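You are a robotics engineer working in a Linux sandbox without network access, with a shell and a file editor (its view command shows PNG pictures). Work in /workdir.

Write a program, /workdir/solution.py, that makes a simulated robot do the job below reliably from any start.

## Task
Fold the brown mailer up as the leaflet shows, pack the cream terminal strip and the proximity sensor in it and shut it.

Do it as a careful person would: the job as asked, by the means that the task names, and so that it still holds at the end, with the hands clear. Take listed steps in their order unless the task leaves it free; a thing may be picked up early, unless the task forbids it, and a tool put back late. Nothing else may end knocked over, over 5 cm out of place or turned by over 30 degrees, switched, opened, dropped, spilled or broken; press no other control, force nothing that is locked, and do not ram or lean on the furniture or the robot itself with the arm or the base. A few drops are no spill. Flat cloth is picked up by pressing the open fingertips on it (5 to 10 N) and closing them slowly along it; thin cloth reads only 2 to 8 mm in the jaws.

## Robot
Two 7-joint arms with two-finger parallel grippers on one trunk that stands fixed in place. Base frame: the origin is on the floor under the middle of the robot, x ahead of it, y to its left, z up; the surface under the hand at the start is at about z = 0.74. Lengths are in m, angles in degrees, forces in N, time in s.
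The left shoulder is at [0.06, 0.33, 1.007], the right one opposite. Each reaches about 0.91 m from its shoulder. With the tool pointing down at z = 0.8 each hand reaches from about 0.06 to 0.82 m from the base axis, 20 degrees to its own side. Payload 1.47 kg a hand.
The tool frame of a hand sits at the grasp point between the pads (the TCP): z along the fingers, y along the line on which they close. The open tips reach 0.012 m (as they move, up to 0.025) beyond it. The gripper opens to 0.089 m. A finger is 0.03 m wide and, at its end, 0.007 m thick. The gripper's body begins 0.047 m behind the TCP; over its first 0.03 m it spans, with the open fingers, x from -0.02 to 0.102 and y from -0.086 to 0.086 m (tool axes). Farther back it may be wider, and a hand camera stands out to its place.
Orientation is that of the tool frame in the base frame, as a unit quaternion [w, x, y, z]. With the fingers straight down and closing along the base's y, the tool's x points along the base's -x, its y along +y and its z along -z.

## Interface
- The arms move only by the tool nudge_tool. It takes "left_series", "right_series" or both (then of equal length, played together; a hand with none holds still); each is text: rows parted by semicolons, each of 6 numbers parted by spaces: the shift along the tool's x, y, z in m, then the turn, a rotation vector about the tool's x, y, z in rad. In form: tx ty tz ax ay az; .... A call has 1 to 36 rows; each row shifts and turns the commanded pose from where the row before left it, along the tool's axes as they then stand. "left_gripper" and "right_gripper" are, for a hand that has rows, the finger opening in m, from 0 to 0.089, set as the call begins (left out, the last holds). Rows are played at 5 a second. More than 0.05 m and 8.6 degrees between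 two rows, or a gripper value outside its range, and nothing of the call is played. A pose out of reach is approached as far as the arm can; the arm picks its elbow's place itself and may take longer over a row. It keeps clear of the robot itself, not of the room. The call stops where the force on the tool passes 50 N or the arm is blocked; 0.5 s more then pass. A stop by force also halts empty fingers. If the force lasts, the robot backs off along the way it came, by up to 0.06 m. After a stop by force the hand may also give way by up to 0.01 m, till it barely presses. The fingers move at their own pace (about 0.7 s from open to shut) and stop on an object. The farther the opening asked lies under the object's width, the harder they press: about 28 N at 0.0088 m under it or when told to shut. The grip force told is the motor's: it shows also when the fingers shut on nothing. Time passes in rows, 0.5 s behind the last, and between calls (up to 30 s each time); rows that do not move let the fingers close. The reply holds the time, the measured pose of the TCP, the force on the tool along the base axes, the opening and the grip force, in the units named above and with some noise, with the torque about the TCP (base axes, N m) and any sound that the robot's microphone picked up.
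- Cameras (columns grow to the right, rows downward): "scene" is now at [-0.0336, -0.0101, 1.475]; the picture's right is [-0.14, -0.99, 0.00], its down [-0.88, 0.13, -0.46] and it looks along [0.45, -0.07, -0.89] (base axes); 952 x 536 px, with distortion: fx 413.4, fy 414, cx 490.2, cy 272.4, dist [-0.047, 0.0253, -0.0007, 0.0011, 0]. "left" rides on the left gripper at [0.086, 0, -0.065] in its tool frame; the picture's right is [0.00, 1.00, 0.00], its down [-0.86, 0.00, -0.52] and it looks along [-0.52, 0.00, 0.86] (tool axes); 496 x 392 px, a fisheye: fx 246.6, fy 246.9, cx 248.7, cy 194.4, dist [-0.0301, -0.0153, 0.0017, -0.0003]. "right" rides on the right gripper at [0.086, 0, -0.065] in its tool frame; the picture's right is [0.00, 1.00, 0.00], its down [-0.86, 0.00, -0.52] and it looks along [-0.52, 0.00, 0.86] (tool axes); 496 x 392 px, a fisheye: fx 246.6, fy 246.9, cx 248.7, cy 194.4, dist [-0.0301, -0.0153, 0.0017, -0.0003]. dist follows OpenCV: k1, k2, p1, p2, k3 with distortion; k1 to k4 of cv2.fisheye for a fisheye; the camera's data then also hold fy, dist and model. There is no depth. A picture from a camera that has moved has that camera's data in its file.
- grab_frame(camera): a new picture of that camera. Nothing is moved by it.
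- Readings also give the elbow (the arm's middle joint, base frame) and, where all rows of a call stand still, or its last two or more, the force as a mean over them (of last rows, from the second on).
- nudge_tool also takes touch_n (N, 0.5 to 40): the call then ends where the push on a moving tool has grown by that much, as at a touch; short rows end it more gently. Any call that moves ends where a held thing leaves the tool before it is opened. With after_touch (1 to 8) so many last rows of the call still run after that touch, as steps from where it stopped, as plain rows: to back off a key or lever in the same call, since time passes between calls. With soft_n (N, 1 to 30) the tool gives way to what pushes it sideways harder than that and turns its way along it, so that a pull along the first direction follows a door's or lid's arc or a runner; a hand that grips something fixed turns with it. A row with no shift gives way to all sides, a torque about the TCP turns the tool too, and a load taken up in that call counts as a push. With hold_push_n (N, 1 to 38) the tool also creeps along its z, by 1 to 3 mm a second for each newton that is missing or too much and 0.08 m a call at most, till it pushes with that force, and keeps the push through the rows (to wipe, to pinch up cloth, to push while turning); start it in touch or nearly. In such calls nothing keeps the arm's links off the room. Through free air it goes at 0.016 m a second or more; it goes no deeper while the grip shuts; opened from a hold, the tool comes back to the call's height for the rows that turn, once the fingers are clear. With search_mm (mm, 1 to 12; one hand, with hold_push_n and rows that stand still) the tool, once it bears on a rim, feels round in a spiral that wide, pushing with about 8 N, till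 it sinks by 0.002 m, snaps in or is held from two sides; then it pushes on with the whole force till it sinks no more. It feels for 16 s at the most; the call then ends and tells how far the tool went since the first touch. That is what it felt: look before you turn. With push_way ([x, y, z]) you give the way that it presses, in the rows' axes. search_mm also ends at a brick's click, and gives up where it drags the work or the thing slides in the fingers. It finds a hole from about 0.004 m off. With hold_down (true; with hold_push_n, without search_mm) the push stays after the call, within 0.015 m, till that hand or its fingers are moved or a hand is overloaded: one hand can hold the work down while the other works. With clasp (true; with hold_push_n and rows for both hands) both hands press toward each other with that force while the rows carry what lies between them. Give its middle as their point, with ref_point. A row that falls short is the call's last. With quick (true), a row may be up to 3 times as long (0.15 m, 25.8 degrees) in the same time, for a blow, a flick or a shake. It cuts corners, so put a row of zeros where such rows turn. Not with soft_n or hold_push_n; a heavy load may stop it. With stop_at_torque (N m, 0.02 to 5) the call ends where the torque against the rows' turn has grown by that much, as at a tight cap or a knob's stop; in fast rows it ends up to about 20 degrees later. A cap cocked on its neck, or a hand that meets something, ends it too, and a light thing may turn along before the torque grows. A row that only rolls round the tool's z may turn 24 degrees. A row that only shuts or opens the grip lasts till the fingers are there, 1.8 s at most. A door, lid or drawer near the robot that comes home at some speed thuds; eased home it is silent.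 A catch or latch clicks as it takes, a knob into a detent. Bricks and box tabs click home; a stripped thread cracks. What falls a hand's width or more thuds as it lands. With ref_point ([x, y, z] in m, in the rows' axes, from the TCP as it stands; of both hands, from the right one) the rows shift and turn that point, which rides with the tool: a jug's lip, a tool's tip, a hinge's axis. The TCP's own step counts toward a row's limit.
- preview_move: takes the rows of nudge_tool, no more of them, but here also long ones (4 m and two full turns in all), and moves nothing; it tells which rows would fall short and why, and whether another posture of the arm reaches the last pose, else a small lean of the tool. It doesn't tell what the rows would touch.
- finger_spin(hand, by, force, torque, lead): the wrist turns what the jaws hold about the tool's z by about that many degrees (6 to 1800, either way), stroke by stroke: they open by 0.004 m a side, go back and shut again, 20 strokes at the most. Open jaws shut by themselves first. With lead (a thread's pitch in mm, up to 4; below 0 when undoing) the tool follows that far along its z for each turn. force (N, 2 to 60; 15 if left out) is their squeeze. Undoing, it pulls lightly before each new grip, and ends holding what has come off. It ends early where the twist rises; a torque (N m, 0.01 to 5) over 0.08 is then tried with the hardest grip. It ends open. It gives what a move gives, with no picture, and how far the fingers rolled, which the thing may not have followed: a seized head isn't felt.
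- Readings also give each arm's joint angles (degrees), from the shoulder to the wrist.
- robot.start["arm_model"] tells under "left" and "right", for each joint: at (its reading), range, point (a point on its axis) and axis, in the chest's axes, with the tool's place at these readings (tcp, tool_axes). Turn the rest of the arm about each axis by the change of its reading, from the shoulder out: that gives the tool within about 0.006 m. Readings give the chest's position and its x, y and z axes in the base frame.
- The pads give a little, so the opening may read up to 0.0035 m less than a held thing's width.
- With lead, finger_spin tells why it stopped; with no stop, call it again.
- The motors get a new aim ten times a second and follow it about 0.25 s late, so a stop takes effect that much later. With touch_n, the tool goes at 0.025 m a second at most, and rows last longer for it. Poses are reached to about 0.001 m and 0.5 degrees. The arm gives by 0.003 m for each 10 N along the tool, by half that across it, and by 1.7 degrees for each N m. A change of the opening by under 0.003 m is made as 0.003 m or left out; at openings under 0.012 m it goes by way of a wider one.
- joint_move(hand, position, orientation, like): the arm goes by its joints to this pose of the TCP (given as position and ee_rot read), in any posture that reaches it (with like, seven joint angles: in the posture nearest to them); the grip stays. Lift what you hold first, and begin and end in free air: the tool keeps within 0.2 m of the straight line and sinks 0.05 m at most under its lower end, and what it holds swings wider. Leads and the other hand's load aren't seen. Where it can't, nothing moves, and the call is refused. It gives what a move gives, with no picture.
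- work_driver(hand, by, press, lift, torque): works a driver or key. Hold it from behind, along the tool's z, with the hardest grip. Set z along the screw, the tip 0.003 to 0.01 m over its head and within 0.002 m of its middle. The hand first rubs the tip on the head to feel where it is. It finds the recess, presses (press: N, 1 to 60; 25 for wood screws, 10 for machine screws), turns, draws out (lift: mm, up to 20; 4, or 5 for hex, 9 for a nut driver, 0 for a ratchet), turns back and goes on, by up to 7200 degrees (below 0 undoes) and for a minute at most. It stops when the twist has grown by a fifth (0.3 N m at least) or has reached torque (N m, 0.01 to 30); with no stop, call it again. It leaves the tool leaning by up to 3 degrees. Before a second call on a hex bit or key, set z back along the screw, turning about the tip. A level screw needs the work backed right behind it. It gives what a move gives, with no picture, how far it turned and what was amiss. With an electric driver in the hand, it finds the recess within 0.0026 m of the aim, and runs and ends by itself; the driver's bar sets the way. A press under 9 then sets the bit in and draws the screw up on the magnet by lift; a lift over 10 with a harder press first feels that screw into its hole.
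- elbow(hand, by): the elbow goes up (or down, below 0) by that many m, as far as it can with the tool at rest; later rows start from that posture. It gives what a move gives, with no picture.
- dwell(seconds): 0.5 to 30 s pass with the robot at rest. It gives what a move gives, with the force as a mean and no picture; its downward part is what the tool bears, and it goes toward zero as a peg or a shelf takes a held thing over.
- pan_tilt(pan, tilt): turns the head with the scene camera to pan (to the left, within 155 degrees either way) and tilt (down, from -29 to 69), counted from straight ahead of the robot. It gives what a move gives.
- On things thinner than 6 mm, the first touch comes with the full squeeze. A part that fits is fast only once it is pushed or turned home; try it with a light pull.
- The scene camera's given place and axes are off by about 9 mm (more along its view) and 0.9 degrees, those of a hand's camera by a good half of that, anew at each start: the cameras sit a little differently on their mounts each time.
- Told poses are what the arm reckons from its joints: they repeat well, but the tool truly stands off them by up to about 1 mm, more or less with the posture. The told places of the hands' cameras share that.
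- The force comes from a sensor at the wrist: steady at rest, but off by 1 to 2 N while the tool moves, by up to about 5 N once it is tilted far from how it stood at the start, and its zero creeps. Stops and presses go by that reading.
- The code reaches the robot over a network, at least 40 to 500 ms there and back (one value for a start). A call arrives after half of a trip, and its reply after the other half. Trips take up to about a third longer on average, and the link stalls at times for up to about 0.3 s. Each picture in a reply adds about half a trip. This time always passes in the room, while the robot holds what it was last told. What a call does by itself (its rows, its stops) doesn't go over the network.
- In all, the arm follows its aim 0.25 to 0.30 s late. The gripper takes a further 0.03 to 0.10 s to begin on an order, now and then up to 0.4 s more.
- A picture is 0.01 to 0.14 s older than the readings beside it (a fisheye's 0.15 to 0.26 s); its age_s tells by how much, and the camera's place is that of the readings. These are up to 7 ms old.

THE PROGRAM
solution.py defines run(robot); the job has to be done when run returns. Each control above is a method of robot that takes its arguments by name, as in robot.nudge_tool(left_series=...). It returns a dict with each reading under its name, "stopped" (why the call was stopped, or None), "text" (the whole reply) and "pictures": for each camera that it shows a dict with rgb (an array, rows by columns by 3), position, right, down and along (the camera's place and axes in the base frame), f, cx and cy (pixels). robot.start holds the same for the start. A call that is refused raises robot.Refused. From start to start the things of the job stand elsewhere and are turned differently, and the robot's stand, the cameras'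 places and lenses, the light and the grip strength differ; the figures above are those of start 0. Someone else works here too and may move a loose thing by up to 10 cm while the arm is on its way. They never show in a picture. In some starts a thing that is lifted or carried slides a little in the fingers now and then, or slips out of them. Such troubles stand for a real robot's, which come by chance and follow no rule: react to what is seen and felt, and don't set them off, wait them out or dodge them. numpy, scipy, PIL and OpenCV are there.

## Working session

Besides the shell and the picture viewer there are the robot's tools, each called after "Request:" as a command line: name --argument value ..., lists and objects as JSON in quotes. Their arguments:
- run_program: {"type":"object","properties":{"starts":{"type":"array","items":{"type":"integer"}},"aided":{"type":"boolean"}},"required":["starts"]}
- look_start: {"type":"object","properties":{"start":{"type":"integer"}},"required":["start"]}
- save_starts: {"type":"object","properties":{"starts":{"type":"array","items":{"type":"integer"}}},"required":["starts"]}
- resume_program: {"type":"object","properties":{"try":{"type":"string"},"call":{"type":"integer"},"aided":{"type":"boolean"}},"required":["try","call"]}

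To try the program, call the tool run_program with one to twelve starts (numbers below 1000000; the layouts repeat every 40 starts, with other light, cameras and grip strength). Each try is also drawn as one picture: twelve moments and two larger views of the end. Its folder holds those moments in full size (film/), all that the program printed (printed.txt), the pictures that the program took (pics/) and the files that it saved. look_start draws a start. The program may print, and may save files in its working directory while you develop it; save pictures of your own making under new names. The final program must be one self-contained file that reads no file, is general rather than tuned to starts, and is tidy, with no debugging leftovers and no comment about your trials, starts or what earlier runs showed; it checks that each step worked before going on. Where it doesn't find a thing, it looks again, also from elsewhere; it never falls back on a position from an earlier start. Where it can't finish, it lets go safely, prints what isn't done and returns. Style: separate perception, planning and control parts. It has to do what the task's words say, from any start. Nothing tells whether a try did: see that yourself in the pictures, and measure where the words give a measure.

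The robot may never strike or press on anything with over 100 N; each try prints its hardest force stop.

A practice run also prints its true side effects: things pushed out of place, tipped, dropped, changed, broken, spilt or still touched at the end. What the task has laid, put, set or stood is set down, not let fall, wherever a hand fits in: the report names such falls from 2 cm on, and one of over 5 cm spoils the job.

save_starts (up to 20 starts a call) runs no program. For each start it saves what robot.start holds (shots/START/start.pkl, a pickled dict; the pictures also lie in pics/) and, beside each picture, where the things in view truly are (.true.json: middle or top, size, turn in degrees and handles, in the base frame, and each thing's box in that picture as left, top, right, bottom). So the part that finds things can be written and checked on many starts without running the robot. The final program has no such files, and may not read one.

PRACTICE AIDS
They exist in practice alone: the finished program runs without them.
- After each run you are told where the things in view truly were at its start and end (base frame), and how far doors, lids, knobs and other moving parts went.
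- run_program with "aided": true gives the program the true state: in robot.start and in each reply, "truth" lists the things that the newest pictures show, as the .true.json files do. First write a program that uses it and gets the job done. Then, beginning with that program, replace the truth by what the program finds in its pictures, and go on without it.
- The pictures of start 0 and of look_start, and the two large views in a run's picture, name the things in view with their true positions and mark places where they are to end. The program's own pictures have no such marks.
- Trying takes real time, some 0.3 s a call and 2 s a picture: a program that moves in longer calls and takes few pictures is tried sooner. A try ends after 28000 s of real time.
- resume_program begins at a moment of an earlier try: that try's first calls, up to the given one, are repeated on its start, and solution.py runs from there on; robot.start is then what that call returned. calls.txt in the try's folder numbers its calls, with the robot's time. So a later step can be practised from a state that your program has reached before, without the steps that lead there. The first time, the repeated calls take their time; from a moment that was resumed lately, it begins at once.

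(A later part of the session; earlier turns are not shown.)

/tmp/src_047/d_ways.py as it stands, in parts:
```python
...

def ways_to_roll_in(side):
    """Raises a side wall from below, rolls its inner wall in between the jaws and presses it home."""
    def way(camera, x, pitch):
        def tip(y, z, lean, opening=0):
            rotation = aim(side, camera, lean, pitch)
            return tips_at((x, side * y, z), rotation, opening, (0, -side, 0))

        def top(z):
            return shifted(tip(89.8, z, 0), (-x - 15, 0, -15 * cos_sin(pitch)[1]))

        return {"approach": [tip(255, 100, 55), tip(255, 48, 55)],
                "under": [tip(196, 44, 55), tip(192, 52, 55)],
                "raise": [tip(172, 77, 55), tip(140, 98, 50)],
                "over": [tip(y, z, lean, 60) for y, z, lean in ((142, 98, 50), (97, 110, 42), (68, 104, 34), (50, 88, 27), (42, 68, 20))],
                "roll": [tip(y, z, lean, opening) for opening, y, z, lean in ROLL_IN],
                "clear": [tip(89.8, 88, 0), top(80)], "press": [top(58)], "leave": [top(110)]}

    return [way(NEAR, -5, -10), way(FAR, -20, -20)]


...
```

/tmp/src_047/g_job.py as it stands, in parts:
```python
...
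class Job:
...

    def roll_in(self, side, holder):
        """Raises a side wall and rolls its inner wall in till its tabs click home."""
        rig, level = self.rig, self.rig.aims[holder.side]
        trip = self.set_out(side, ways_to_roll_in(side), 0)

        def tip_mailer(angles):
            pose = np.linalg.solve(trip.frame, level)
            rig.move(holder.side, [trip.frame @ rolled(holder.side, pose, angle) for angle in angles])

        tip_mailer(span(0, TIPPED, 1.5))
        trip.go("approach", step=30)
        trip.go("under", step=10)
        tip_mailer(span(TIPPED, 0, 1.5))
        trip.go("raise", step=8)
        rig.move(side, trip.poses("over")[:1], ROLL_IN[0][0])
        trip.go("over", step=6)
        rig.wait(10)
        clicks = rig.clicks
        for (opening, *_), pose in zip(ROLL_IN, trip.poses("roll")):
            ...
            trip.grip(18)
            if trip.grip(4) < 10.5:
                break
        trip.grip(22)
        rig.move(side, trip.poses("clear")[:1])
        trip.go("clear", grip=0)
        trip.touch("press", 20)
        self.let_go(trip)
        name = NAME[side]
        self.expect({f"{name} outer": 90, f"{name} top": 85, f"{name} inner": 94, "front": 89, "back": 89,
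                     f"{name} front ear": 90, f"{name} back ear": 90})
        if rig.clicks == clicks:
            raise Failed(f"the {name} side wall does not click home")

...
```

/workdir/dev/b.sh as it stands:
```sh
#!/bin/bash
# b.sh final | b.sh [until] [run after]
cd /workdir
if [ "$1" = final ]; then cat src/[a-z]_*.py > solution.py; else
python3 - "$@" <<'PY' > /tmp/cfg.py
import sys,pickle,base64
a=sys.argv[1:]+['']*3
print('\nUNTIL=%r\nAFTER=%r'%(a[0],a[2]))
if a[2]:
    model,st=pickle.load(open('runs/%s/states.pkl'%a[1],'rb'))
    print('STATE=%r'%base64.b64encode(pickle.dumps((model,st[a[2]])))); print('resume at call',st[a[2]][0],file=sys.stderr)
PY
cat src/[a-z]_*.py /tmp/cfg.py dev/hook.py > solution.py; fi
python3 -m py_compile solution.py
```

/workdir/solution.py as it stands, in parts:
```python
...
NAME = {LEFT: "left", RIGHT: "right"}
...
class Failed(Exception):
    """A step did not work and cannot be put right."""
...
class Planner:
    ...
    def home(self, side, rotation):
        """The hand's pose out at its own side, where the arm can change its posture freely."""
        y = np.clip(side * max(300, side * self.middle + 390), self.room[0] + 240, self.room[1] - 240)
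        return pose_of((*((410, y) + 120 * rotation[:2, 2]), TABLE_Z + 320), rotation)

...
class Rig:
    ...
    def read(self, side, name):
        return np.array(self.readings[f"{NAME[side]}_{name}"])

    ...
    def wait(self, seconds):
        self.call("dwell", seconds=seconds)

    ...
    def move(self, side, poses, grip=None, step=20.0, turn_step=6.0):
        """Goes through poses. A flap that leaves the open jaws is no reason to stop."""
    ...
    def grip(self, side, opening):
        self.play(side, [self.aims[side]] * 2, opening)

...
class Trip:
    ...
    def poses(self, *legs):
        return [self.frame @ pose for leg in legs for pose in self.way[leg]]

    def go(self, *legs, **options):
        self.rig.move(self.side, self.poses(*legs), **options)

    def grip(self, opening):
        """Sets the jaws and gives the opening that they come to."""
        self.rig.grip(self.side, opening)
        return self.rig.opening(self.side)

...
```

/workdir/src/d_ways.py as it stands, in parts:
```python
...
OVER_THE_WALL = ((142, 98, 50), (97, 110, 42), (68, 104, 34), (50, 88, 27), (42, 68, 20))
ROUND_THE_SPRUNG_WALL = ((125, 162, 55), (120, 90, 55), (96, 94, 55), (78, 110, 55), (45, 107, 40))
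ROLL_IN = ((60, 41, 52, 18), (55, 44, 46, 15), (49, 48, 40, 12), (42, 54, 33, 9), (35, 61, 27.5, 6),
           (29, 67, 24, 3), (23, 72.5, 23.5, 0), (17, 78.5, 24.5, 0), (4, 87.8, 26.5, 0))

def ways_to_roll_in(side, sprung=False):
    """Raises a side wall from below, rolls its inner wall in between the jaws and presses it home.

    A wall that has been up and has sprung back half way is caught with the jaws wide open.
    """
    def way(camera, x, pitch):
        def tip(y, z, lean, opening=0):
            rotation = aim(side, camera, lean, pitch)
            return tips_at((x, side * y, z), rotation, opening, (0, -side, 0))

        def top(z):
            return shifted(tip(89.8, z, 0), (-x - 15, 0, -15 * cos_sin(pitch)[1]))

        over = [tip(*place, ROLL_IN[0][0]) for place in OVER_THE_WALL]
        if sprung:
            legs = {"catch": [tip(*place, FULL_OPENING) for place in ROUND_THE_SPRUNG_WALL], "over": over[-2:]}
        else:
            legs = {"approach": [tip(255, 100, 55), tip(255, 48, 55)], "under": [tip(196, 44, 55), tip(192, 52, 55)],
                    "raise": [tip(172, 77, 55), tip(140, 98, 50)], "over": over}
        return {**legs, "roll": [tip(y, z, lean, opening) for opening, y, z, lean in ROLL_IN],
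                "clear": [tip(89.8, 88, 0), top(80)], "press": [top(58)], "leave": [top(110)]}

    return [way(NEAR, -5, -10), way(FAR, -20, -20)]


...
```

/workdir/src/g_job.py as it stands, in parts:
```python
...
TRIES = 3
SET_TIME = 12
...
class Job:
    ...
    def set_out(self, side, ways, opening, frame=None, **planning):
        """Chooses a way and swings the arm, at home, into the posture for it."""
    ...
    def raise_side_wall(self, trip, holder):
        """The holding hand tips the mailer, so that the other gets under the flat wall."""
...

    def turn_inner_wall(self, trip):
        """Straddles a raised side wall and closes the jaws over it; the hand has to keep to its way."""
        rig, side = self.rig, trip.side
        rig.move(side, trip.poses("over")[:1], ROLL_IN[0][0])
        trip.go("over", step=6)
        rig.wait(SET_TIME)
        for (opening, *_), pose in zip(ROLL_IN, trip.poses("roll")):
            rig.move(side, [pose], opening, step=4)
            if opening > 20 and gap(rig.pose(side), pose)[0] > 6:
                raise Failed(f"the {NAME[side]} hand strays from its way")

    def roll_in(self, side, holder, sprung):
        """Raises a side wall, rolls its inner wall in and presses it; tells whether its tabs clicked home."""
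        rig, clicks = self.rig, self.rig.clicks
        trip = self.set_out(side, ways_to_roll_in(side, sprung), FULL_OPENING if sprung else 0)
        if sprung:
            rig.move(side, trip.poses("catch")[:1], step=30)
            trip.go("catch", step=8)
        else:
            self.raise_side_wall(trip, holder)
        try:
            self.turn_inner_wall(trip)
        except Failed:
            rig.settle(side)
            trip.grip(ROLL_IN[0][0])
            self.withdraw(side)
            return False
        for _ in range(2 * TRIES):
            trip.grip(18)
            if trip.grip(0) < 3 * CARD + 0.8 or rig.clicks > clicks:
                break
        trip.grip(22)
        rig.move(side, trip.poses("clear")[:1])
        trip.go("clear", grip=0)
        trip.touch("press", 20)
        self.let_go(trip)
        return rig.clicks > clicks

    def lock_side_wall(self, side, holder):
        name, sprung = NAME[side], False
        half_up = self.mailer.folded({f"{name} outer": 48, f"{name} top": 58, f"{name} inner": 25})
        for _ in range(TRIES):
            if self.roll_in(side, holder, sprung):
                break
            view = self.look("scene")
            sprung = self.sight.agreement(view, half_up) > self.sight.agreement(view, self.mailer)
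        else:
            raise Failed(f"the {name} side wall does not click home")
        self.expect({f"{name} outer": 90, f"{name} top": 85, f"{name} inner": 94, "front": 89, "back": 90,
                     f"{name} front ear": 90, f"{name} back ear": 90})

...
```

View /tmp/v.png

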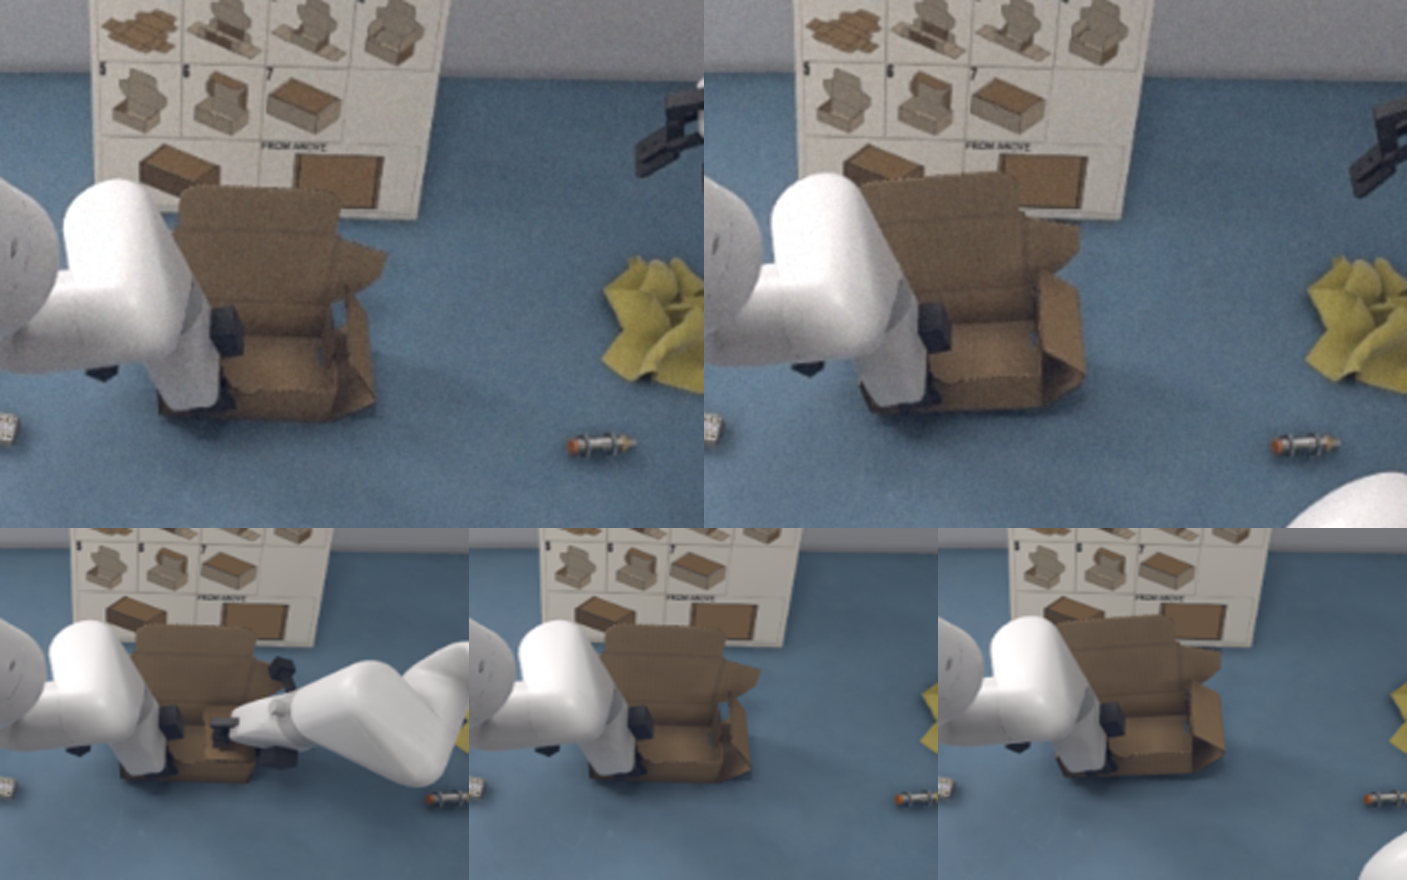

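```bash
cd /workdir; python3 - <<'E'
import re
p='src/d_ways.py'; s=open(p).read()
s=s.replace('''ROUND_THE_SPRUNG_WALL = ((125, 162, 55), (120, 90, 55), (96, 94, 55), (78, 110, 55), (45, 107, 40))
''','')
s=s.replace('''def ways_to_roll_in(side, sprung=False):
    """Raises a side wall from below, rolls its inner wall in between the jaws and presses it home.

    A wall that has been up and has sprung back half way is caught with the jaws wide open.
    """
''','''def ways_to_roll_in(side):
    """Raises a side wall from below, rolls its inner wall in between the jaws and presses it home."""
''')
a=s.index('        over = [tip(*place, ROLL_IN[0][0]) for place in OVER_THE_WALL]'); b=s.index('                "clear": [tip(89.8, 88, 0)')
s=s[:a]+'''        return {"approach": [tip(255, 100, 55), tip(255, 48, 55)],
                "under": [tip(196, 44, 55), tip(192, 52, 55)],
                "raise": [tip(172, 77, 55), tip(140, 98, 50)],
                "over": [tip(y, z, lean, ROLL_IN[0][0]) for y, z, lean in OVER_THE_WALL],
                "roll": [tip(y, z, lean, opening) for opening, y, z, lean in ROLL_IN],
'''+s[b:]
open(p,'w').write(s)
p='src/g_job.py'; s=open(p).read()
a=s.index('    def turn_inner_wall(self, trip):'); b=s.index('        for _ in range(2 * TRIES):\n            trip.grip(18)')
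s=s[:a]+'''    def roll_in(self, side, holder):
        """Raises a side wall, rolls its inner wall in and presses it; tells whether its tabs clicked home."""
        rig, clicks = self.rig, self.rig.clicks
        trip = self.set_out(side, ways_to_roll_in(side), 0)
        self.raise_side_wall(trip, holder)
        rig.move(side, trip.poses("over")[:1], ROLL_IN[0][0])
        trip.go("over", step=6)
        rig.wait(SET_TIME)
        for (opening, *_), pose in zip(ROLL_IN, trip.poses("roll")):
            rig.move(side, [pose], opening, step=4)
'''+s[b:]
a=s.index('        name, sprung = NAME[side], False'); b=s.index('            raise Failed(f"the {name} side wall does not click home")')
s=s[:a]+'''        name = NAME[side]
        if not any(self.roll_in(side, holder) for _ in range(TRIES)):
'''+s[b:]
open(p,'w').write(s)
E
dev/b.sh final; diff dev/final_v2.py solution.py; cp solution.py dev/final_v3.py
```

```text
739a740
> EXACTING = ("over", "roll")
814c815
<         aside = pose_of((-15, side * 195, 0), rz(180 * (place is None))) @ grasp_of(part)
---
>         aside = pose_of((3, side * 195, 0), rz(180 * (place is None))) @ grasp_of(part)
913c914,917
<     """A place for the mailer in easy reach, with room for its flaps, for the hands and for the drag there."""
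---
>     """A place for the mailer in easy reach, with room for its flaps, for the hands and for the drag there.
> 
>     The arms are alike, not mirrored, and share the work best with the mailer turned a little to the left.
>     """
923c927
<         awkward = ((place.x - 475) / 35) ** 2 + (place.y / 90) ** 2 + ((place.yaw - place.y / 25) / 5) ** 2
---
>         awkward = ((place.x - 475) / 35) ** 2 + (place.y / 90) ** 2 + ((place.yaw - 6 - place.y / 50) / 3) ** 2
927c931
<     places = product(first + np.arange(0, 110, 12), range(-180, 181, 15), (-6, 0, 6))
---
>     places = product(first + np.arange(0, 110, 12), range(-180, 181, 15), (0, 3, 6, 9))
1062,1063c1066,1070
<     def follow(self, side, joints, start, poses, other):
<         """Takes several postures from the pose start through others: their worst strain, their travel, their ends."""
---
>     def follow(self, side, joints, start, poses, other, exacting):
>         """Takes several postures from the pose start through others: their worst strain, their travel, their ends.
> 
>         On an exacting leg the wrist has to stay well bent, because near straight the tool strays from its way.
>         """
1069c1076,1077
<             worst = np.maximum(worst, self.strain(side, joints, other) + 2 * miss)
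---
>             straight = exacting * (np.maximum(22 - joints[:, 5], 0) / 7) ** 2
>             worst = np.maximum(worst, self.strain(side, joints, other) + straight + 2 * miss)
1090c1098
<                 strain, travel, joints = self.follow(side, joints, pose, leg, other)
---
>                 strain, travel, joints = self.follow(side, joints, pose, leg, other, name in EXACTING)
1540,1543c1548,1550
<     def roll_in(self, side, holder):
<         """Raises a side wall, rolls its inner wall in and presses it; tells whether its tabs clicked home."""
<         rig, level, clicks = self.rig, self.rig.aims[holder.side], self.rig.clicks
<         trip = self.set_out(side, ways_to_roll_in(side), 0)
---
>     def raise_side_wall(self, trip, holder):
>         """The holding hand tips the mailer, so that the other gets under the flat wall."""
>         level = np.linalg.solve(trip.frame, self.rig.aims[holder.side])
1546,1547c1553
<             pose = np.linalg.solve(trip.frame, level)
<             rig.move(holder.side, [trip.frame @ rolled(holder.side, pose, angle) for angle in angles])
---
>             self.rig.move(holder.side, [trip.frame @ rolled(holder.side, level, angle) for angle in angles])
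1553a1560,1565
> 
>     def roll_in(self, side, holder):
>         """Raises a side wall, rolls its inner wall in and presses it; tells whether its tabs clicked home."""
>         rig, clicks = self.rig, self.rig.clicks
>         trip = self.set_out(side, ways_to_roll_in(side), 0)
>         self.raise_side_wall(trip, holder)
1632c1644
<     def reach_for(self, part, foot):
---
>     def reach_for(self, part, foot, confirmed):
1636a1649
>         A place that two searches have confirmed holds good even if the hand's camera cannot make the part out.
1655a1669,1670
>         if foot is None and confirmed:
>             return trip
1720a1736
>         foot = None
1723c1739
<             inside = part in self.packed
---
>             inside, former = part in self.packed, foot
1729c1745
<             trip = self.reach_for(part, foot)
---
>             trip = self.reach_for(part, foot, former is not None and gap(former, foot)[0] < 10)
```

Request:
run_program --starts '[205,216,214,218,219,220,222,223,225,226,228,230]'

```text
start 205: the program ran to its end; ended at 936 s after 373 calls; force stops 0; side effects: none; picture: runs/064_start205/film.png
truly, at the start (base frame, m): brown mailer middle [0.374, -0.154, 0.741], turned -83.0 degrees; cream terminal strip middle [0.373, 0.235, 0.748], turned 81.0 degrees; brown mailer inside top [0.378, -0.154, 0.743], turned -83.0 degrees; proximity sensor middle [0.35, -0.442, 0.752], turned -86.0 degrees; brown mailer left back ear middle [0.446, -0.03, 0.741], turned to 0.0 degrees (shut 90.0, open 0.0); brown mailer left lid wing middle [0.535, -0.029, 0.741], turned to 0.0 degrees (shut 90.0, open 0.0); brown mailer left outer wall middle [0.359, -0.03, 0.741], turned to -0.0 degrees (shut 90.0, open 0.0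); brown mailer left wall top middle [0.355, 0.005, 0.741], turned to 0.0 degrees (shut 90.0, open 0.0); brown mailer left inner wall middle [0.351, 0.039, 0.741], turned to 0.0 degrees (shut 90.0, open 0.0); brown mailer back wall middle [0.461, -0.144, 0.741], turned to -0.0 degrees (shut 90.0, open 0.0); brown mailer lid middle [0.547, -0.134, 0.741], turned to -0.0 degrees (shut 90.0, open 0.0); brown mailer left front ear middle [0.274, -0.05, 0.741], turned to -0.0 degrees (shut 90.0, open 0.0); brown mailer tuck flap middle [0.629, -0.124, 0.741], turned to -0.0 degrees (shut 90.0, open 0.0); brown mailer right inner wall middle [0.396, -0.347, 0.741], turned to 0.0 degrees (shut 90.0, open 0.0); brown mailer front wall middle [0.287, -0.164, 0.741], turned to 0.0 degrees (shut 90.0, open 0.0); brown mailer right wall top middle [0.392, -0.313, 0.741], turned to 0.0 degrees (shut 90.0, open 0.0)
truly, at the end (base frame, m): grey t-shirt middle [0.557, 0.367, 0.784], its own corners (two of the hem, then the upper outer ends) [[0.566, 0.273, 0.744], [0.538, 0.377, 0.742], [0.686, 0.286, 0.752], [0.498, 0.298, 0.741]], the middle of its top edge [0.59, 0.477, 0.744], 12% lying open; brown mailer left wall top middle [0.437, 0.046, 0.805], turned to 88.5 degrees (shut 90.0, open 0.0); brown mailer right wall top middle [0.443, -0.134, 0.805], turned to 90.1 degrees (shut 90.0, open 0.0); yellow cloth middle [0.516, -0.58, 0.757], its own corners [[0.617, -0.554, 0.748], [0.596, -0.635, 0.741], [0.464, -0.615, 0.741], [0.467, -0.479, 0.741]], 29% lying open; brown mailer left outer wall middle [0.437, 0.049, 0.773], turned to 89.6 degrees (shut 90.0, open 0.0); brown mailer right outer wall middle [0.443, -0.138, 0.773], turned to 89.6 degrees (shut 90.0, open 0.0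); brown mailer left inner wall middle [0.437, 0.042, 0.774], turned to 90.9 degrees (shut 90.0, open 0.0); brown mailer right inner wall middle [0.443, -0.13, 0.774], turned to 89.3 degrees (shut 90.0, open 0.0); brown mailer left lid wing middle [0.439, 0.033, 0.78], turned to 103.2 degrees (shut 90.0, open 0.0); brown mailer lid middle [0.44, -0.044, 0.802], turned to 91.4 degrees (shut 90.0, open 0.0); folded grey t-shirt middle [0.404, 0.631, 0.769], turned -89.0 degrees
truly, parts that move: brown mailer left back ear turns from 90 (shut) to 0 (open) degrees: 0 at the start, -4.7 to 134 on the way, 89.5 at the end; brown mailer left lid wing turns from 90 (shut) to 0 (open) degrees: 0 at the start, 0 to 172 on the way, 103.2 at the end; brown mailer left outer wall turns from 90 (shut) to 0 (open) degrees: -0 at the start, -0 to 90.4 on the way, 89.6 at the end; brown mailer left wall top turns from 90 (shut) to 0 (open) degrees: 0 at the start, 0 to 98.4 on the way, 88.5 at the end; brown mailer left inner wall turns from 90 (shut) to 0 (open) degrees: 0 at the start, 0 to 107.7 on the way, 90.9 at the end; brown mailer back wall turns from 90 (shut) to 0 (open) degrees: -0 at the start, -0 to 137.8 on the way, 91 at the end; brown mailer lid turns from 90 (shut) to 0 (open) degrees: -0 at the start, -1.6 to 91.4 on the way, 91.4 at the end; brown mailer left front ear turns from 90 (shut) to 0 (open) degrees: -0 at the start, -12 to 144.3 on the way, 89.5 at the end
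The mailer is folded, packed and shut.

start 216: the program ran to its end; ended at 1013 s after 394 calls; force stops 0; side effects: none; picture: runs/064_start216/film.png
truly, at the start (base frame, m): brown mailer middle [0.595, 0.032, 0.741], turned -72.0 degrees; cream terminal strip middle [0.627, 0.361, 0.748], turned 45.0 degrees; brown mailer inside top [0.599, 0.033, 0.743], turned -72.0 degrees; proximity sensor middle [0.624, -0.271, 0.752], turned -71.0 degrees; brown mailer left inner wall middle [0.534, 0.216, 0.741], turned to 0.0 degrees (shut 90.0, open 0.0); brown mailer left front ear middle [0.477, 0.113, 0.741], turned to -0.0 degrees (shut 90.0, open 0.0); brown mailer left wall top middle [0.544, 0.183, 0.741], turned to 0.0 degrees (shut 90.0, open 0.0); brown mailer left outer wall middle [0.556, 0.15, 0.741], turned to -0.0 degrees (shut 90.0, open 0.0); brown mailer left back ear middle [0.641, 0.168, 0.741], turned to 0.0 degrees (shut 90.0, open 0.0); brown mailer front wall middle [0.512, 0.004, 0.741], turned to 0.0 degrees (shut 90.0, open 0.0); brown mailer back wall middle [0.679, 0.06, 0.741], turned to -0.0 degrees (shut 90.0, open 0.0); brown mailer left lid wing middle [0.728, 0.187, 0.741], turned to 0.0 degrees (shut 90.0, open 0.0)
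truly, at the end (base frame, m): brown mailer left wall top middle [0.498, 0.092, 0.805], turned to 87.9 degrees (shut 90.0, open 0.0); brown mailer right wall top middle [0.516, -0.087, 0.805], turned to 81.5 degrees (shut 90.0, open 0.0); brown mailer left outer wall middle [0.498, 0.095, 0.773], turned to 89.6 degrees (shut 90.0, open 0.0); brown mailer left inner wall middle [0.498, 0.088, 0.774], turned to 91.5 degrees (shut 90.0, open 0.0); brown mailer left lid wing middle [0.501, 0.079, 0.78], turned to 103.2 degrees (shut 90.0, open 0.0); brown mailer right outer wall middle [0.517, -0.091, 0.773], turned to 89.6 degrees (shut 90.0, open 0.0); brown mailer right inner wall middle [0.516, -0.084, 0.775], turned to 97.8 degrees (shut 90.0, open 0.0); brown mailer lid middle [0.508, 0.002, 0.802], turned to 91.4 degrees (shut 90.0, open 0.0)
truly, parts that move: brown mailer left inner wall turns from 90 (shut) to 0 (open) degrees: 0 at the start, 0 to 108.2 on the way, 91.5 at the end; brown mailer left front ear turns from 90 (shut) to 0 (open) degrees: -0 at the start, -11.9 to 148.2 on the way, 89.5 at the end; brown mailer left wall top turns from 90 (shut) to 0 (open) degrees: 0 at the start, 0 to 99 on the way, 87.9 at the end; brown mailer left outer wall turns from 90 (shut) to 0 (open) degrees: -0 at the start, -0 to 90.4 on the way, 89.6 at the end; brown mailer left back ear turns from 90 (shut) to 0 (open) degrees: 0 at the start, -5.4 to 136.1 on the way, 89.5 at the end; brown mailer front wall turns from 90 (shut) to 0 (open) degrees: 0 at the start, 0 to 142.1 on the way, 89.4 at the end; brown mailer back wall turns from 90 (shut) to 0 (open) degrees: -0 at the start, -0 to 138.3 on the way, 91 at the end; brown mailer left lid wing turns from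 90 (shut) to 0 (open) degrees: 0 at the start, 0 to 172 on the way, 103.2 at the end
The mailer is folded, packed and shut.

start 214: the program ran to its end; ended at 966 s after 371 calls; force stops 0; side effects: none; picture: runs/064_start214/film.png
truly, at the start (base frame, m): brown mailer middle [0.487, -0.087, 0.741], turned -79.0 degrees; cream terminal strip middle [0.452, 0.294, 0.748], turned 0.0 degrees; brown mailer inside top [0.491, -0.086, 0.743], turned -79.0 degrees; proximity sensor middle [0.467, -0.406, 0.752], turned -77.0 degrees; brown mailer left back ear middle [0.551, 0.042, 0.741], turned to 0.0 degrees (shut 90.0, open 0.0); brown mailer left wall top middle [0.457, 0.07, 0.741], turned to 0.0 degrees (shut 90.0, open 0.0); brown mailer left inner wall middle [0.451, 0.104, 0.741], turned to 0.0 degrees (shut 90.0, open 0.0); brown mailer left outer wall middle [0.464, 0.036, 0.741], turned to -0.0 degrees (shut 90.0, open 0.0); brown mailer left lid wing middle [0.639, 0.049, 0.741], turned to 0.0 degrees (shut 90.0, open 0.0); brown mailer back wall middle [0.574, -0.07, 0.741], turned to -0.0 degrees (shut 90.0, open 0.0); brown mailer left front ear middle [0.381, 0.01, 0.741], turned to -0.0 degrees (shut 90.0, open 0.0); brown mailer lid middle [0.658, -0.054, 0.741], turned to -0.0 degrees (shut 90.0, open 0.0); brown mailer right inner wall middle [0.523, -0.277, 0.741], turned to 0.0 degrees (shut 90.0, open 0.0); brown mailer right wall top middle [0.516, -0.244, 0.741], turned to 0.0 degrees (shut 90.0, open 0.0); brown mailer right front ear middle [0.423, -0.216, 0.741], turned to -0.0 degrees (shut 90.0, open 0.0); brown mailer right outer wall middle [0.51, -0.209, 0.741], turned to -0.0 degrees (shut 90.0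, open 0.0)
truly, at the end (base frame, m): brown mailer left wall top middle [0.45, 0.12, 0.805], turned to 90.2 degrees (shut 90.0, open 0.0); grey t-shirt middle [0.657, 0.417, 0.784], its own corners (two of the hem, then the upper outer ends) [[0.666, 0.323, 0.744], [0.638, 0.427, 0.742], [0.786, 0.336, 0.752], [0.598, 0.348, 0.741]], the middle of its top edge [0.69, 0.527, 0.744], 12% lying open; brown mailer right wall top middle [0.477, -0.059, 0.805], turned to 84.8 degrees (shut 90.0, open 0.0); brown mailer left outer wall middle [0.45, 0.123, 0.773], turned to 89.6 degrees (shut 90.0, open 0.0); brown mailer left inner wall middle [0.451, 0.116, 0.774], turned to 89.1 degrees (shut 90.0, open 0.0); brown mailer left lid wing middle [0.453, 0.107, 0.78], turned to 103.2 degrees (shut 90.0, open 0.0); brown mailer right outer wall middle [0.477, -0.062, 0.773], turned to 89.6 degrees (shut 90.0, open 0.0); brown mailer right inner wall middle [0.476, -0.055, 0.774], turned to 94.5 degrees (shut 90.0, open 0.0); yellow cloth middle [0.616, -0.53, 0.757], its own corners [[0.717, -0.504, 0.748], [0.696, -0.585, 0.741], [0.564, -0.565, 0.741], [0.567, -0.429, 0.741]], 29% lying open; folded grey t-shirt middle [0.504, 0.681, 0.769], turned -89.0 degrees; brown mailer lid middle [0.464, 0.031, 0.802], turned to 91.4 degrees (shut 90.0, open 0.0); brown mailer front wall middle [0.407, 0.022, 0.773], turned to 89.4 degrees (shut 90.0, open 0.0); folded grey t-shirt middle [0.509, 0.687, 0.75], turned -91.0 degrees
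truly, parts that move: brown mailer left back ear turns from 90 (shut) to 0 (open) degrees: 0 at the start, -5.2 to 139 on the way, 89.5 at the end; brown mailer left wall top turns from 90 (shut) to 0 (open) degrees: 0 at the start, 0 to 99.6 on the way, 90.2 at the end; brown mailer left inner wall turns from 90 (shut) to 0 (open) degrees: 0 at the start, 0 to 108.2 on the way, 89.1 at the end; brown mailer left outer wall turns from 90 (shut) to 0 (open) degrees: -0 at the start, -0 to 90.4 on the way, 89.6 at the end; brown mailer left lid wing turns from 90 (shut) to 0 (open) degrees: 0 at the start, 0 to 172 on the way, 103.2 at the end; brown mailer back wall turns from 90 (shut) to 0 (open) degrees: -0 at the start, -0 to 138.2 on the way, 91 at the end; brown mailer left front ear turns from 90 (shut) to 0 (open) degrees: -0 at the start, -9.5 to 151.3 on the way, 89.5 at the end; brown mailer lid turns from 90 (shut) to 0 (open) degrees: -0 at the start, -1.5 to 91.5 on the way, 91.4 at the end
The mailer is folded, packed and shut.

start 218: the program ran to its end; ended at 917 s after 371 calls; force stops 0; side effects: none; picture: runs/064_start218/film.png
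truly, at the start (base frame, m): brown mailer middle [0.469, -0.058, 0.741], turned -87.0 degrees; cream terminal strip middle [0.524, 0.341, 0.748], turned 124.0 degrees; brown mailer inside top [0.473, -0.058, 0.743], turned -87.0 degrees; proximity sensor middle [0.516, -0.356, 0.752], turned -99.0 degrees; brown mailer left inner wall middle [0.46, 0.136, 0.741], turned to 0.0 degrees (shut 90.0, open 0.0); brown mailer left wall top middle [0.461, 0.101, 0.741], turned to 0.0 degrees (shut 90.0, open 0.0); brown mailer left outer wall middle [0.463, 0.067, 0.741], turned to -0.0 degrees (shut 90.0, open 0.0); brown mailer left back ear middle [0.55, 0.061, 0.741], turned to 0.0 degrees (shut 90.0, open 0.0); brown mailer left lid wing middle [0.639, 0.055, 0.741], turned to 0.0 degrees (shut 90.0, open 0.0); brown mailer left front ear middle [0.377, 0.052, 0.741], turned to -0.0 degrees (shut 90.0, open 0.0); brown mailer right front ear middle [0.388, -0.177, 0.741], turned to -0.0 degrees (shut 90.0, open 0.0); brown mailer right outer wall middle [0.475, -0.183, 0.741], turned to -0.0 degrees (shut 90.0, open 0.0); brown mailer back wall middle [0.557, -0.054, 0.741], turned to -0.0 degrees (shut 90.0, open 0.0); brown mailer right wall top middle [0.477, -0.218, 0.741], turned to 0.0 degrees (shut 90.0, open 0.0); brown mailer right inner wall middle [0.479, -0.252, 0.741], turned to 0.0 degrees (shut 90.0, open 0.0); brown mailer front wall middle [0.382, -0.063, 0.741], turned to 0.0 degrees (shut 90.0, open 0.0)
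truly, at the end (base frame, m): brown mailer left wall top middle [0.447, 0.12, 0.805], turned to 90.0 degrees (shut 90.0, open 0.0); brown mailer right wall top middle [0.475, -0.058, 0.805], turned to 85.1 degrees (shut 90.0, open 0.0); brown mailer left outer wall middle [0.447, 0.123, 0.773], turned to 89.6 degrees (shut 90.0, open 0.0); brown mailer left inner wall middle [0.448, 0.116, 0.774], turned to 89.3 degrees (shut 90.0, open 0.0); brown mailer right outer wall middle [0.476, -0.062, 0.773], turned to 89.6 degrees (shut 90.0, open 0.0); brown mailer right inner wall middle [0.475, -0.054, 0.774], turned to 94.3 degrees (shut 90.0, open 0.0); grey t-shirt middle [0.707, 0.467, 0.784], its own corners (two of the hem, then the upper outer ends) [[0.716, 0.373, 0.744], [0.688, 0.478, 0.742], [0.836, 0.387, 0.752], [0.647, 0.398, 0.741]], the middle of its top edge [0.739, 0.578, 0.744], 12% lying open; yellow cloth middle [0.666, -0.479, 0.757], its own corners [[0.767, -0.454, 0.748], [0.746, -0.534, 0.741], [0.614, -0.515, 0.741], [0.617, -0.379, 0.741]], 29% lying open; brown mailer lid middle [0.462, 0.031, 0.802], turned to 91.4 degrees (shut 90.0, open 0.0); brown mailer front wall middle [0.405, 0.022, 0.773], turned to 89.4 degrees (shut 90.0, open 0.0); brown mailer tuck flap middle [0.408, 0.023, 0.772], turned to 88.2 degrees (shut 90.0, open 0.0)
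truly, parts that move: brown mailer left inner wall turns from 90 (shut) to 0 (open) degrees: 0 at the start, 0 to 107.9 on the way, 89.3 at the end; brown mailer left wall top turns from 90 (shut) to 0 (open) degrees: 0 at the start, 0 to 99.1 on the way, 90 at the end; brown mailer left outer wall turns from 90 (shut) to 0 (open) degrees: -0 at the start, -0 to 90.4 on the way, 89.6 at the end; brown mailer left back ear turns from 90 (shut) to 0 (open) degrees: 0 at the start, -5.4 to 134.8 on the way, 89.5 at the end; brown mailer left lid wing turns from 90 (shut) to 0 (open) degrees: 0 at the start, 0 to 172 on the way, 103.2 at the end; brown mailer left front ear turns from 90 (shut) to 0 (open) degrees: -0 at the start, -13 to 141.5 on the way, 89.5 at the end; brown mailer right front ear turns from 90 (shut) to 0 (open) degrees: -0 at the start, -13 to 148.4 on the way, 89.5 at the end; brown mailer right outer wall turns from 90 (shut) to 0 (open) degrees: -0 at the start, -0 to 90.4 on the way, 89.6 at the end
The mailer is folded, packed and shut.

start 219: the program ran to its end; ended at 925 s after 381 calls; force stops 0; side effects: none; picture: runs/064_start219/film.png
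truly, at the start (base frame, m): brown mailer middle [0.425, -0.171, 0.741], turned -114.0 degrees; cream terminal strip middle [0.427, 0.243, 0.748], turned -163.0 degrees; brown mailer inside top [0.428, -0.172, 0.743], turned -114.0 degrees; proximity sensor middle [0.414, -0.428, 0.752], turned -109.0 degrees; yellow cloth middle [0.566, -0.579, 0.757], its own corners [[0.667, -0.554, 0.748], [0.647, -0.634, 0.741], [0.514, -0.615, 0.741], [0.517, -0.479, 0.741]], 29% lying open; brown mailer left front ear middle [0.393, -0.03, 0.741], turned to -0.0 degrees (shut 90.0, open 0.0); brown mailer right back ear middle [0.456, -0.311, 0.741], turned to 0.0 degrees (shut 90.0, open 0.0); brown mailer right inner wall middle [0.344, -0.348, 0.741], turned to 0.0 degrees (shut 90.0, open 0.0); brown mailer right lid wing middle [0.54, -0.339, 0.741], turned to 0.0 degrees (shut 90.0, open 0.0); brown mailer right wall top middle [0.359, -0.316, 0.741], turned to 0.0 degrees (shut 90.0, open 0.0); brown mailer left inner wall middle [0.505, 0.006, 0.741], turned to 0.0 degrees (shut 90.0, open 0.0); brown mailer left wall top middle [0.491, -0.025, 0.741], turned to 0.0 degrees (shut 90.0, open 0.0); brown mailer left outer wall middle [0.476, -0.057, 0.741], turned to -0.0 degrees (shut 90.0, open 0.0); brown mailer right outer wall middle [0.373, -0.285, 0.741], turned to -0.0 degrees (shut 90.0, open 0.0); brown mailer front wall middle [0.345, -0.135, 0.741], turned to 0.0 degrees (shut 90.0, open 0.0); brown mailer lid middle [0.584, -0.243, 0.741], turned to -0.0 degrees (shut 90.0, open 0.0)
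truly, at the end (base frame, m): brown mailer middle [0.453, -0.03, 0.741], turned -82.0 degrees; grey t-shirt middle [0.607, 0.367, 0.784], its own corners (two of the hem, then the upper outer ends) [[0.616, 0.273, 0.744], [0.588, 0.378, 0.742], [0.736, 0.287, 0.752], [0.547, 0.298, 0.741]], the middle of its top edge [0.639, 0.478, 0.744], 12% lying open; brown mailer left wall top middle [0.441, 0.06, 0.805], turned to 84.7 degrees (shut 90.0, open 0.0); brown mailer right wall top middle [0.465, -0.119, 0.804], turned to 92.6 degrees (shut 90.0, open 0.0); brown mailer left outer wall middle [0.44, 0.063, 0.773], turned to 89.6 degrees (shut 90.0, open 0.0); brown mailer left inner wall middle [0.441, 0.056, 0.774], turned to 94.6 degrees (shut 90.0, open 0.0); brown mailer right outer wall middle [0.465, -0.122, 0.773], turned to 89.6 degrees (shut 90.0, open 0.0); brown mailer right inner wall middle [0.464, -0.115, 0.773], turned to 86.8 degrees (shut 90.0, open 0.0); yellow cloth middle [0.566, -0.579, 0.757], its own corners [[0.667, -0.554, 0.748], [0.647, -0.634, 0.741], [0.514, -0.615, 0.741], [0.517, -0.479, 0.741]], 29% lying open; folded grey t-shirt middle [0.453, 0.631, 0.769], turned -89.0 degrees; brown mailer lid middle [0.453, -0.029, 0.802], turned to 91.4 degrees (shut 90.0, open 0.0); folded grey t-shirt middle [0.459, 0.638, 0.75], turned -91.0 degrees; brown mailer front wall middle [0.396, -0.037, 0.773], turned to 89.4 degrees (shut 90.0, open 0.0)
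truly, parts that move: brown mailer left front ear turns from 90 (shut) to 0 (open) degrees: -0 at the start, -11.8 to 147.2 on the way, 89.5 at the end; brown mailer right back ear turns from 90 (shut) to 0 (open) degrees: 0 at the start, -3.6 to 136.6 on the way, 89.5 at the end; brown mailer right inner wall turns from 90 (shut) to 0 (open) degrees: 0 at the start, 0 to 109.1 on the way, 86.8 at the end; brown mailer right lid wing turns from 90 (shut) to 0 (open) degrees: 0 at the start, -6.4 to 172 on the way, 103.2 at the end; brown mailer right wall top turns from 90 (shut) to 0 (open) degrees: 0 at the start, 0 to 99.3 on the way, 92.6 at the end; brown mailer left inner wall turns from 90 (shut) to 0 (open) degrees: 0 at the start, 0 to 109 on the way, 94.6 at the end; brown mailer left wall top turns from 90 (shut) to 0 (open) degrees: 0 at the start, 0 to 99 on the way, 84.7 at the end; brown mailer left outer wall turns from 90 (shut) to 0 (open) degrees: -0 at the start, -0 to 90.4 on the way, 89.6 at the end
The mailer is folded, packed and shut.

start 220: the program ran to its end; ended at 922 s after 370 calls; force stops 0; side effects: none; picture: runs/064_start220/film.png
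truly, at the start (base frame, m): brown mailer middle [0.375, -0.201, 0.741], turned -126.0 degrees; cream terminal strip middle [0.363, 0.234, 0.748], turned 133.0 degrees; brown mailer inside top [0.379, -0.203, 0.743], turned -126.0 degrees; proximity sensor middle [0.338, -0.454, 0.752], turned -102.0 degrees; brown mailer right lid wing middle [0.456, -0.389, 0.741], turned to 0.0 degrees (shut 90.0, open 0.0); yellow cloth middle [0.516, -0.579, 0.757], its own corners [[0.617, -0.554, 0.748], [0.597, -0.634, 0.741], [0.464, -0.615, 0.741], [0.467, -0.479, 0.741]], 29% lying open; brown mailer right back ear middle [0.379, -0.345, 0.741], turned to 0.0 degrees (shut 90.0, open 0.0); brown mailer lid middle [0.517, -0.303, 0.741], turned to -0.0 degrees (shut 90.0, open 0.0); brown mailer tuck flap middle [0.585, -0.351, 0.741], turned to -0.0 degrees (shut 90.0, open 0.0); brown mailer left inner wall middle [0.488, -0.043, 0.741], turned to 0.0 degrees (shut 90.0, open 0.0); brown mailer left wall top middle [0.468, -0.071, 0.741], turned to 0.0 degrees (shut 90.0, open 0.0); brown mailer back wall middle [0.447, -0.252, 0.741], turned to -0.0 degrees (shut 90.0, open 0.0); brown mailer left outer wall middle [0.448, -0.099, 0.741], turned to -0.0 degrees (shut 90.0, open 0.0); brown mailer left front ear middle [0.372, -0.057, 0.741], turned to -0.0 degrees (shut 90.0, open 0.0); brown mailer right wall top middle [0.282, -0.331, 0.741], turned to 0.0 degrees (shut 90.0, open 0.0); brown mailer right outer wall middle [0.303, -0.303, 0.741], turned to -0.0 degrees (shut 90.0, open 0.0)
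truly, at the end (base frame, m): grey t-shirt middle [0.557, 0.367, 0.784], its own corners (two of the hem, then the upper outer ends) [[0.566, 0.273, 0.744], [0.538, 0.378, 0.742], [0.686, 0.287, 0.752], [0.497, 0.298, 0.741]], the middle of its top edge [0.589, 0.478, 0.744], 12% lying open; brown mailer right wall top middle [0.443, -0.134, 0.805], turned to 89.0 degrees (shut 90.0, open 0.0); brown mailer left wall top middle [0.428, 0.046, 0.805], turned to 89.6 degrees (shut 90.0, open 0.0); yellow cloth middle [0.516, -0.579, 0.757], its own corners [[0.617, -0.554, 0.748], [0.597, -0.634, 0.741], [0.464, -0.615, 0.741], [0.467, -0.479, 0.741]], 29% lying open; brown mailer right outer wall middle [0.443, -0.138, 0.773], turned to 89.6 degrees (shut 90.0, open 0.0); brown mailer left outer wall middle [0.427, 0.049, 0.773], turned to 89.6 degrees (shut 90.0, open 0.0); brown mailer right inner wall middle [0.442, -0.13, 0.774], turned to 90.4 degrees (shut 90.0, open 0.0); brown mailer left inner wall middle [0.428, 0.042, 0.774], turned to 89.7 degrees (shut 90.0, open 0.0); brown mailer lid middle [0.436, -0.044, 0.802], turned to 91.4 degrees (shut 90.0, open 0.0); folded grey t-shirt middle [0.403, 0.631, 0.769], turned -89.0 degrees; brown mailer front wall middle [0.378, -0.049, 0.773], turned to 89.4 degrees (shut 90.0, open 0.0)
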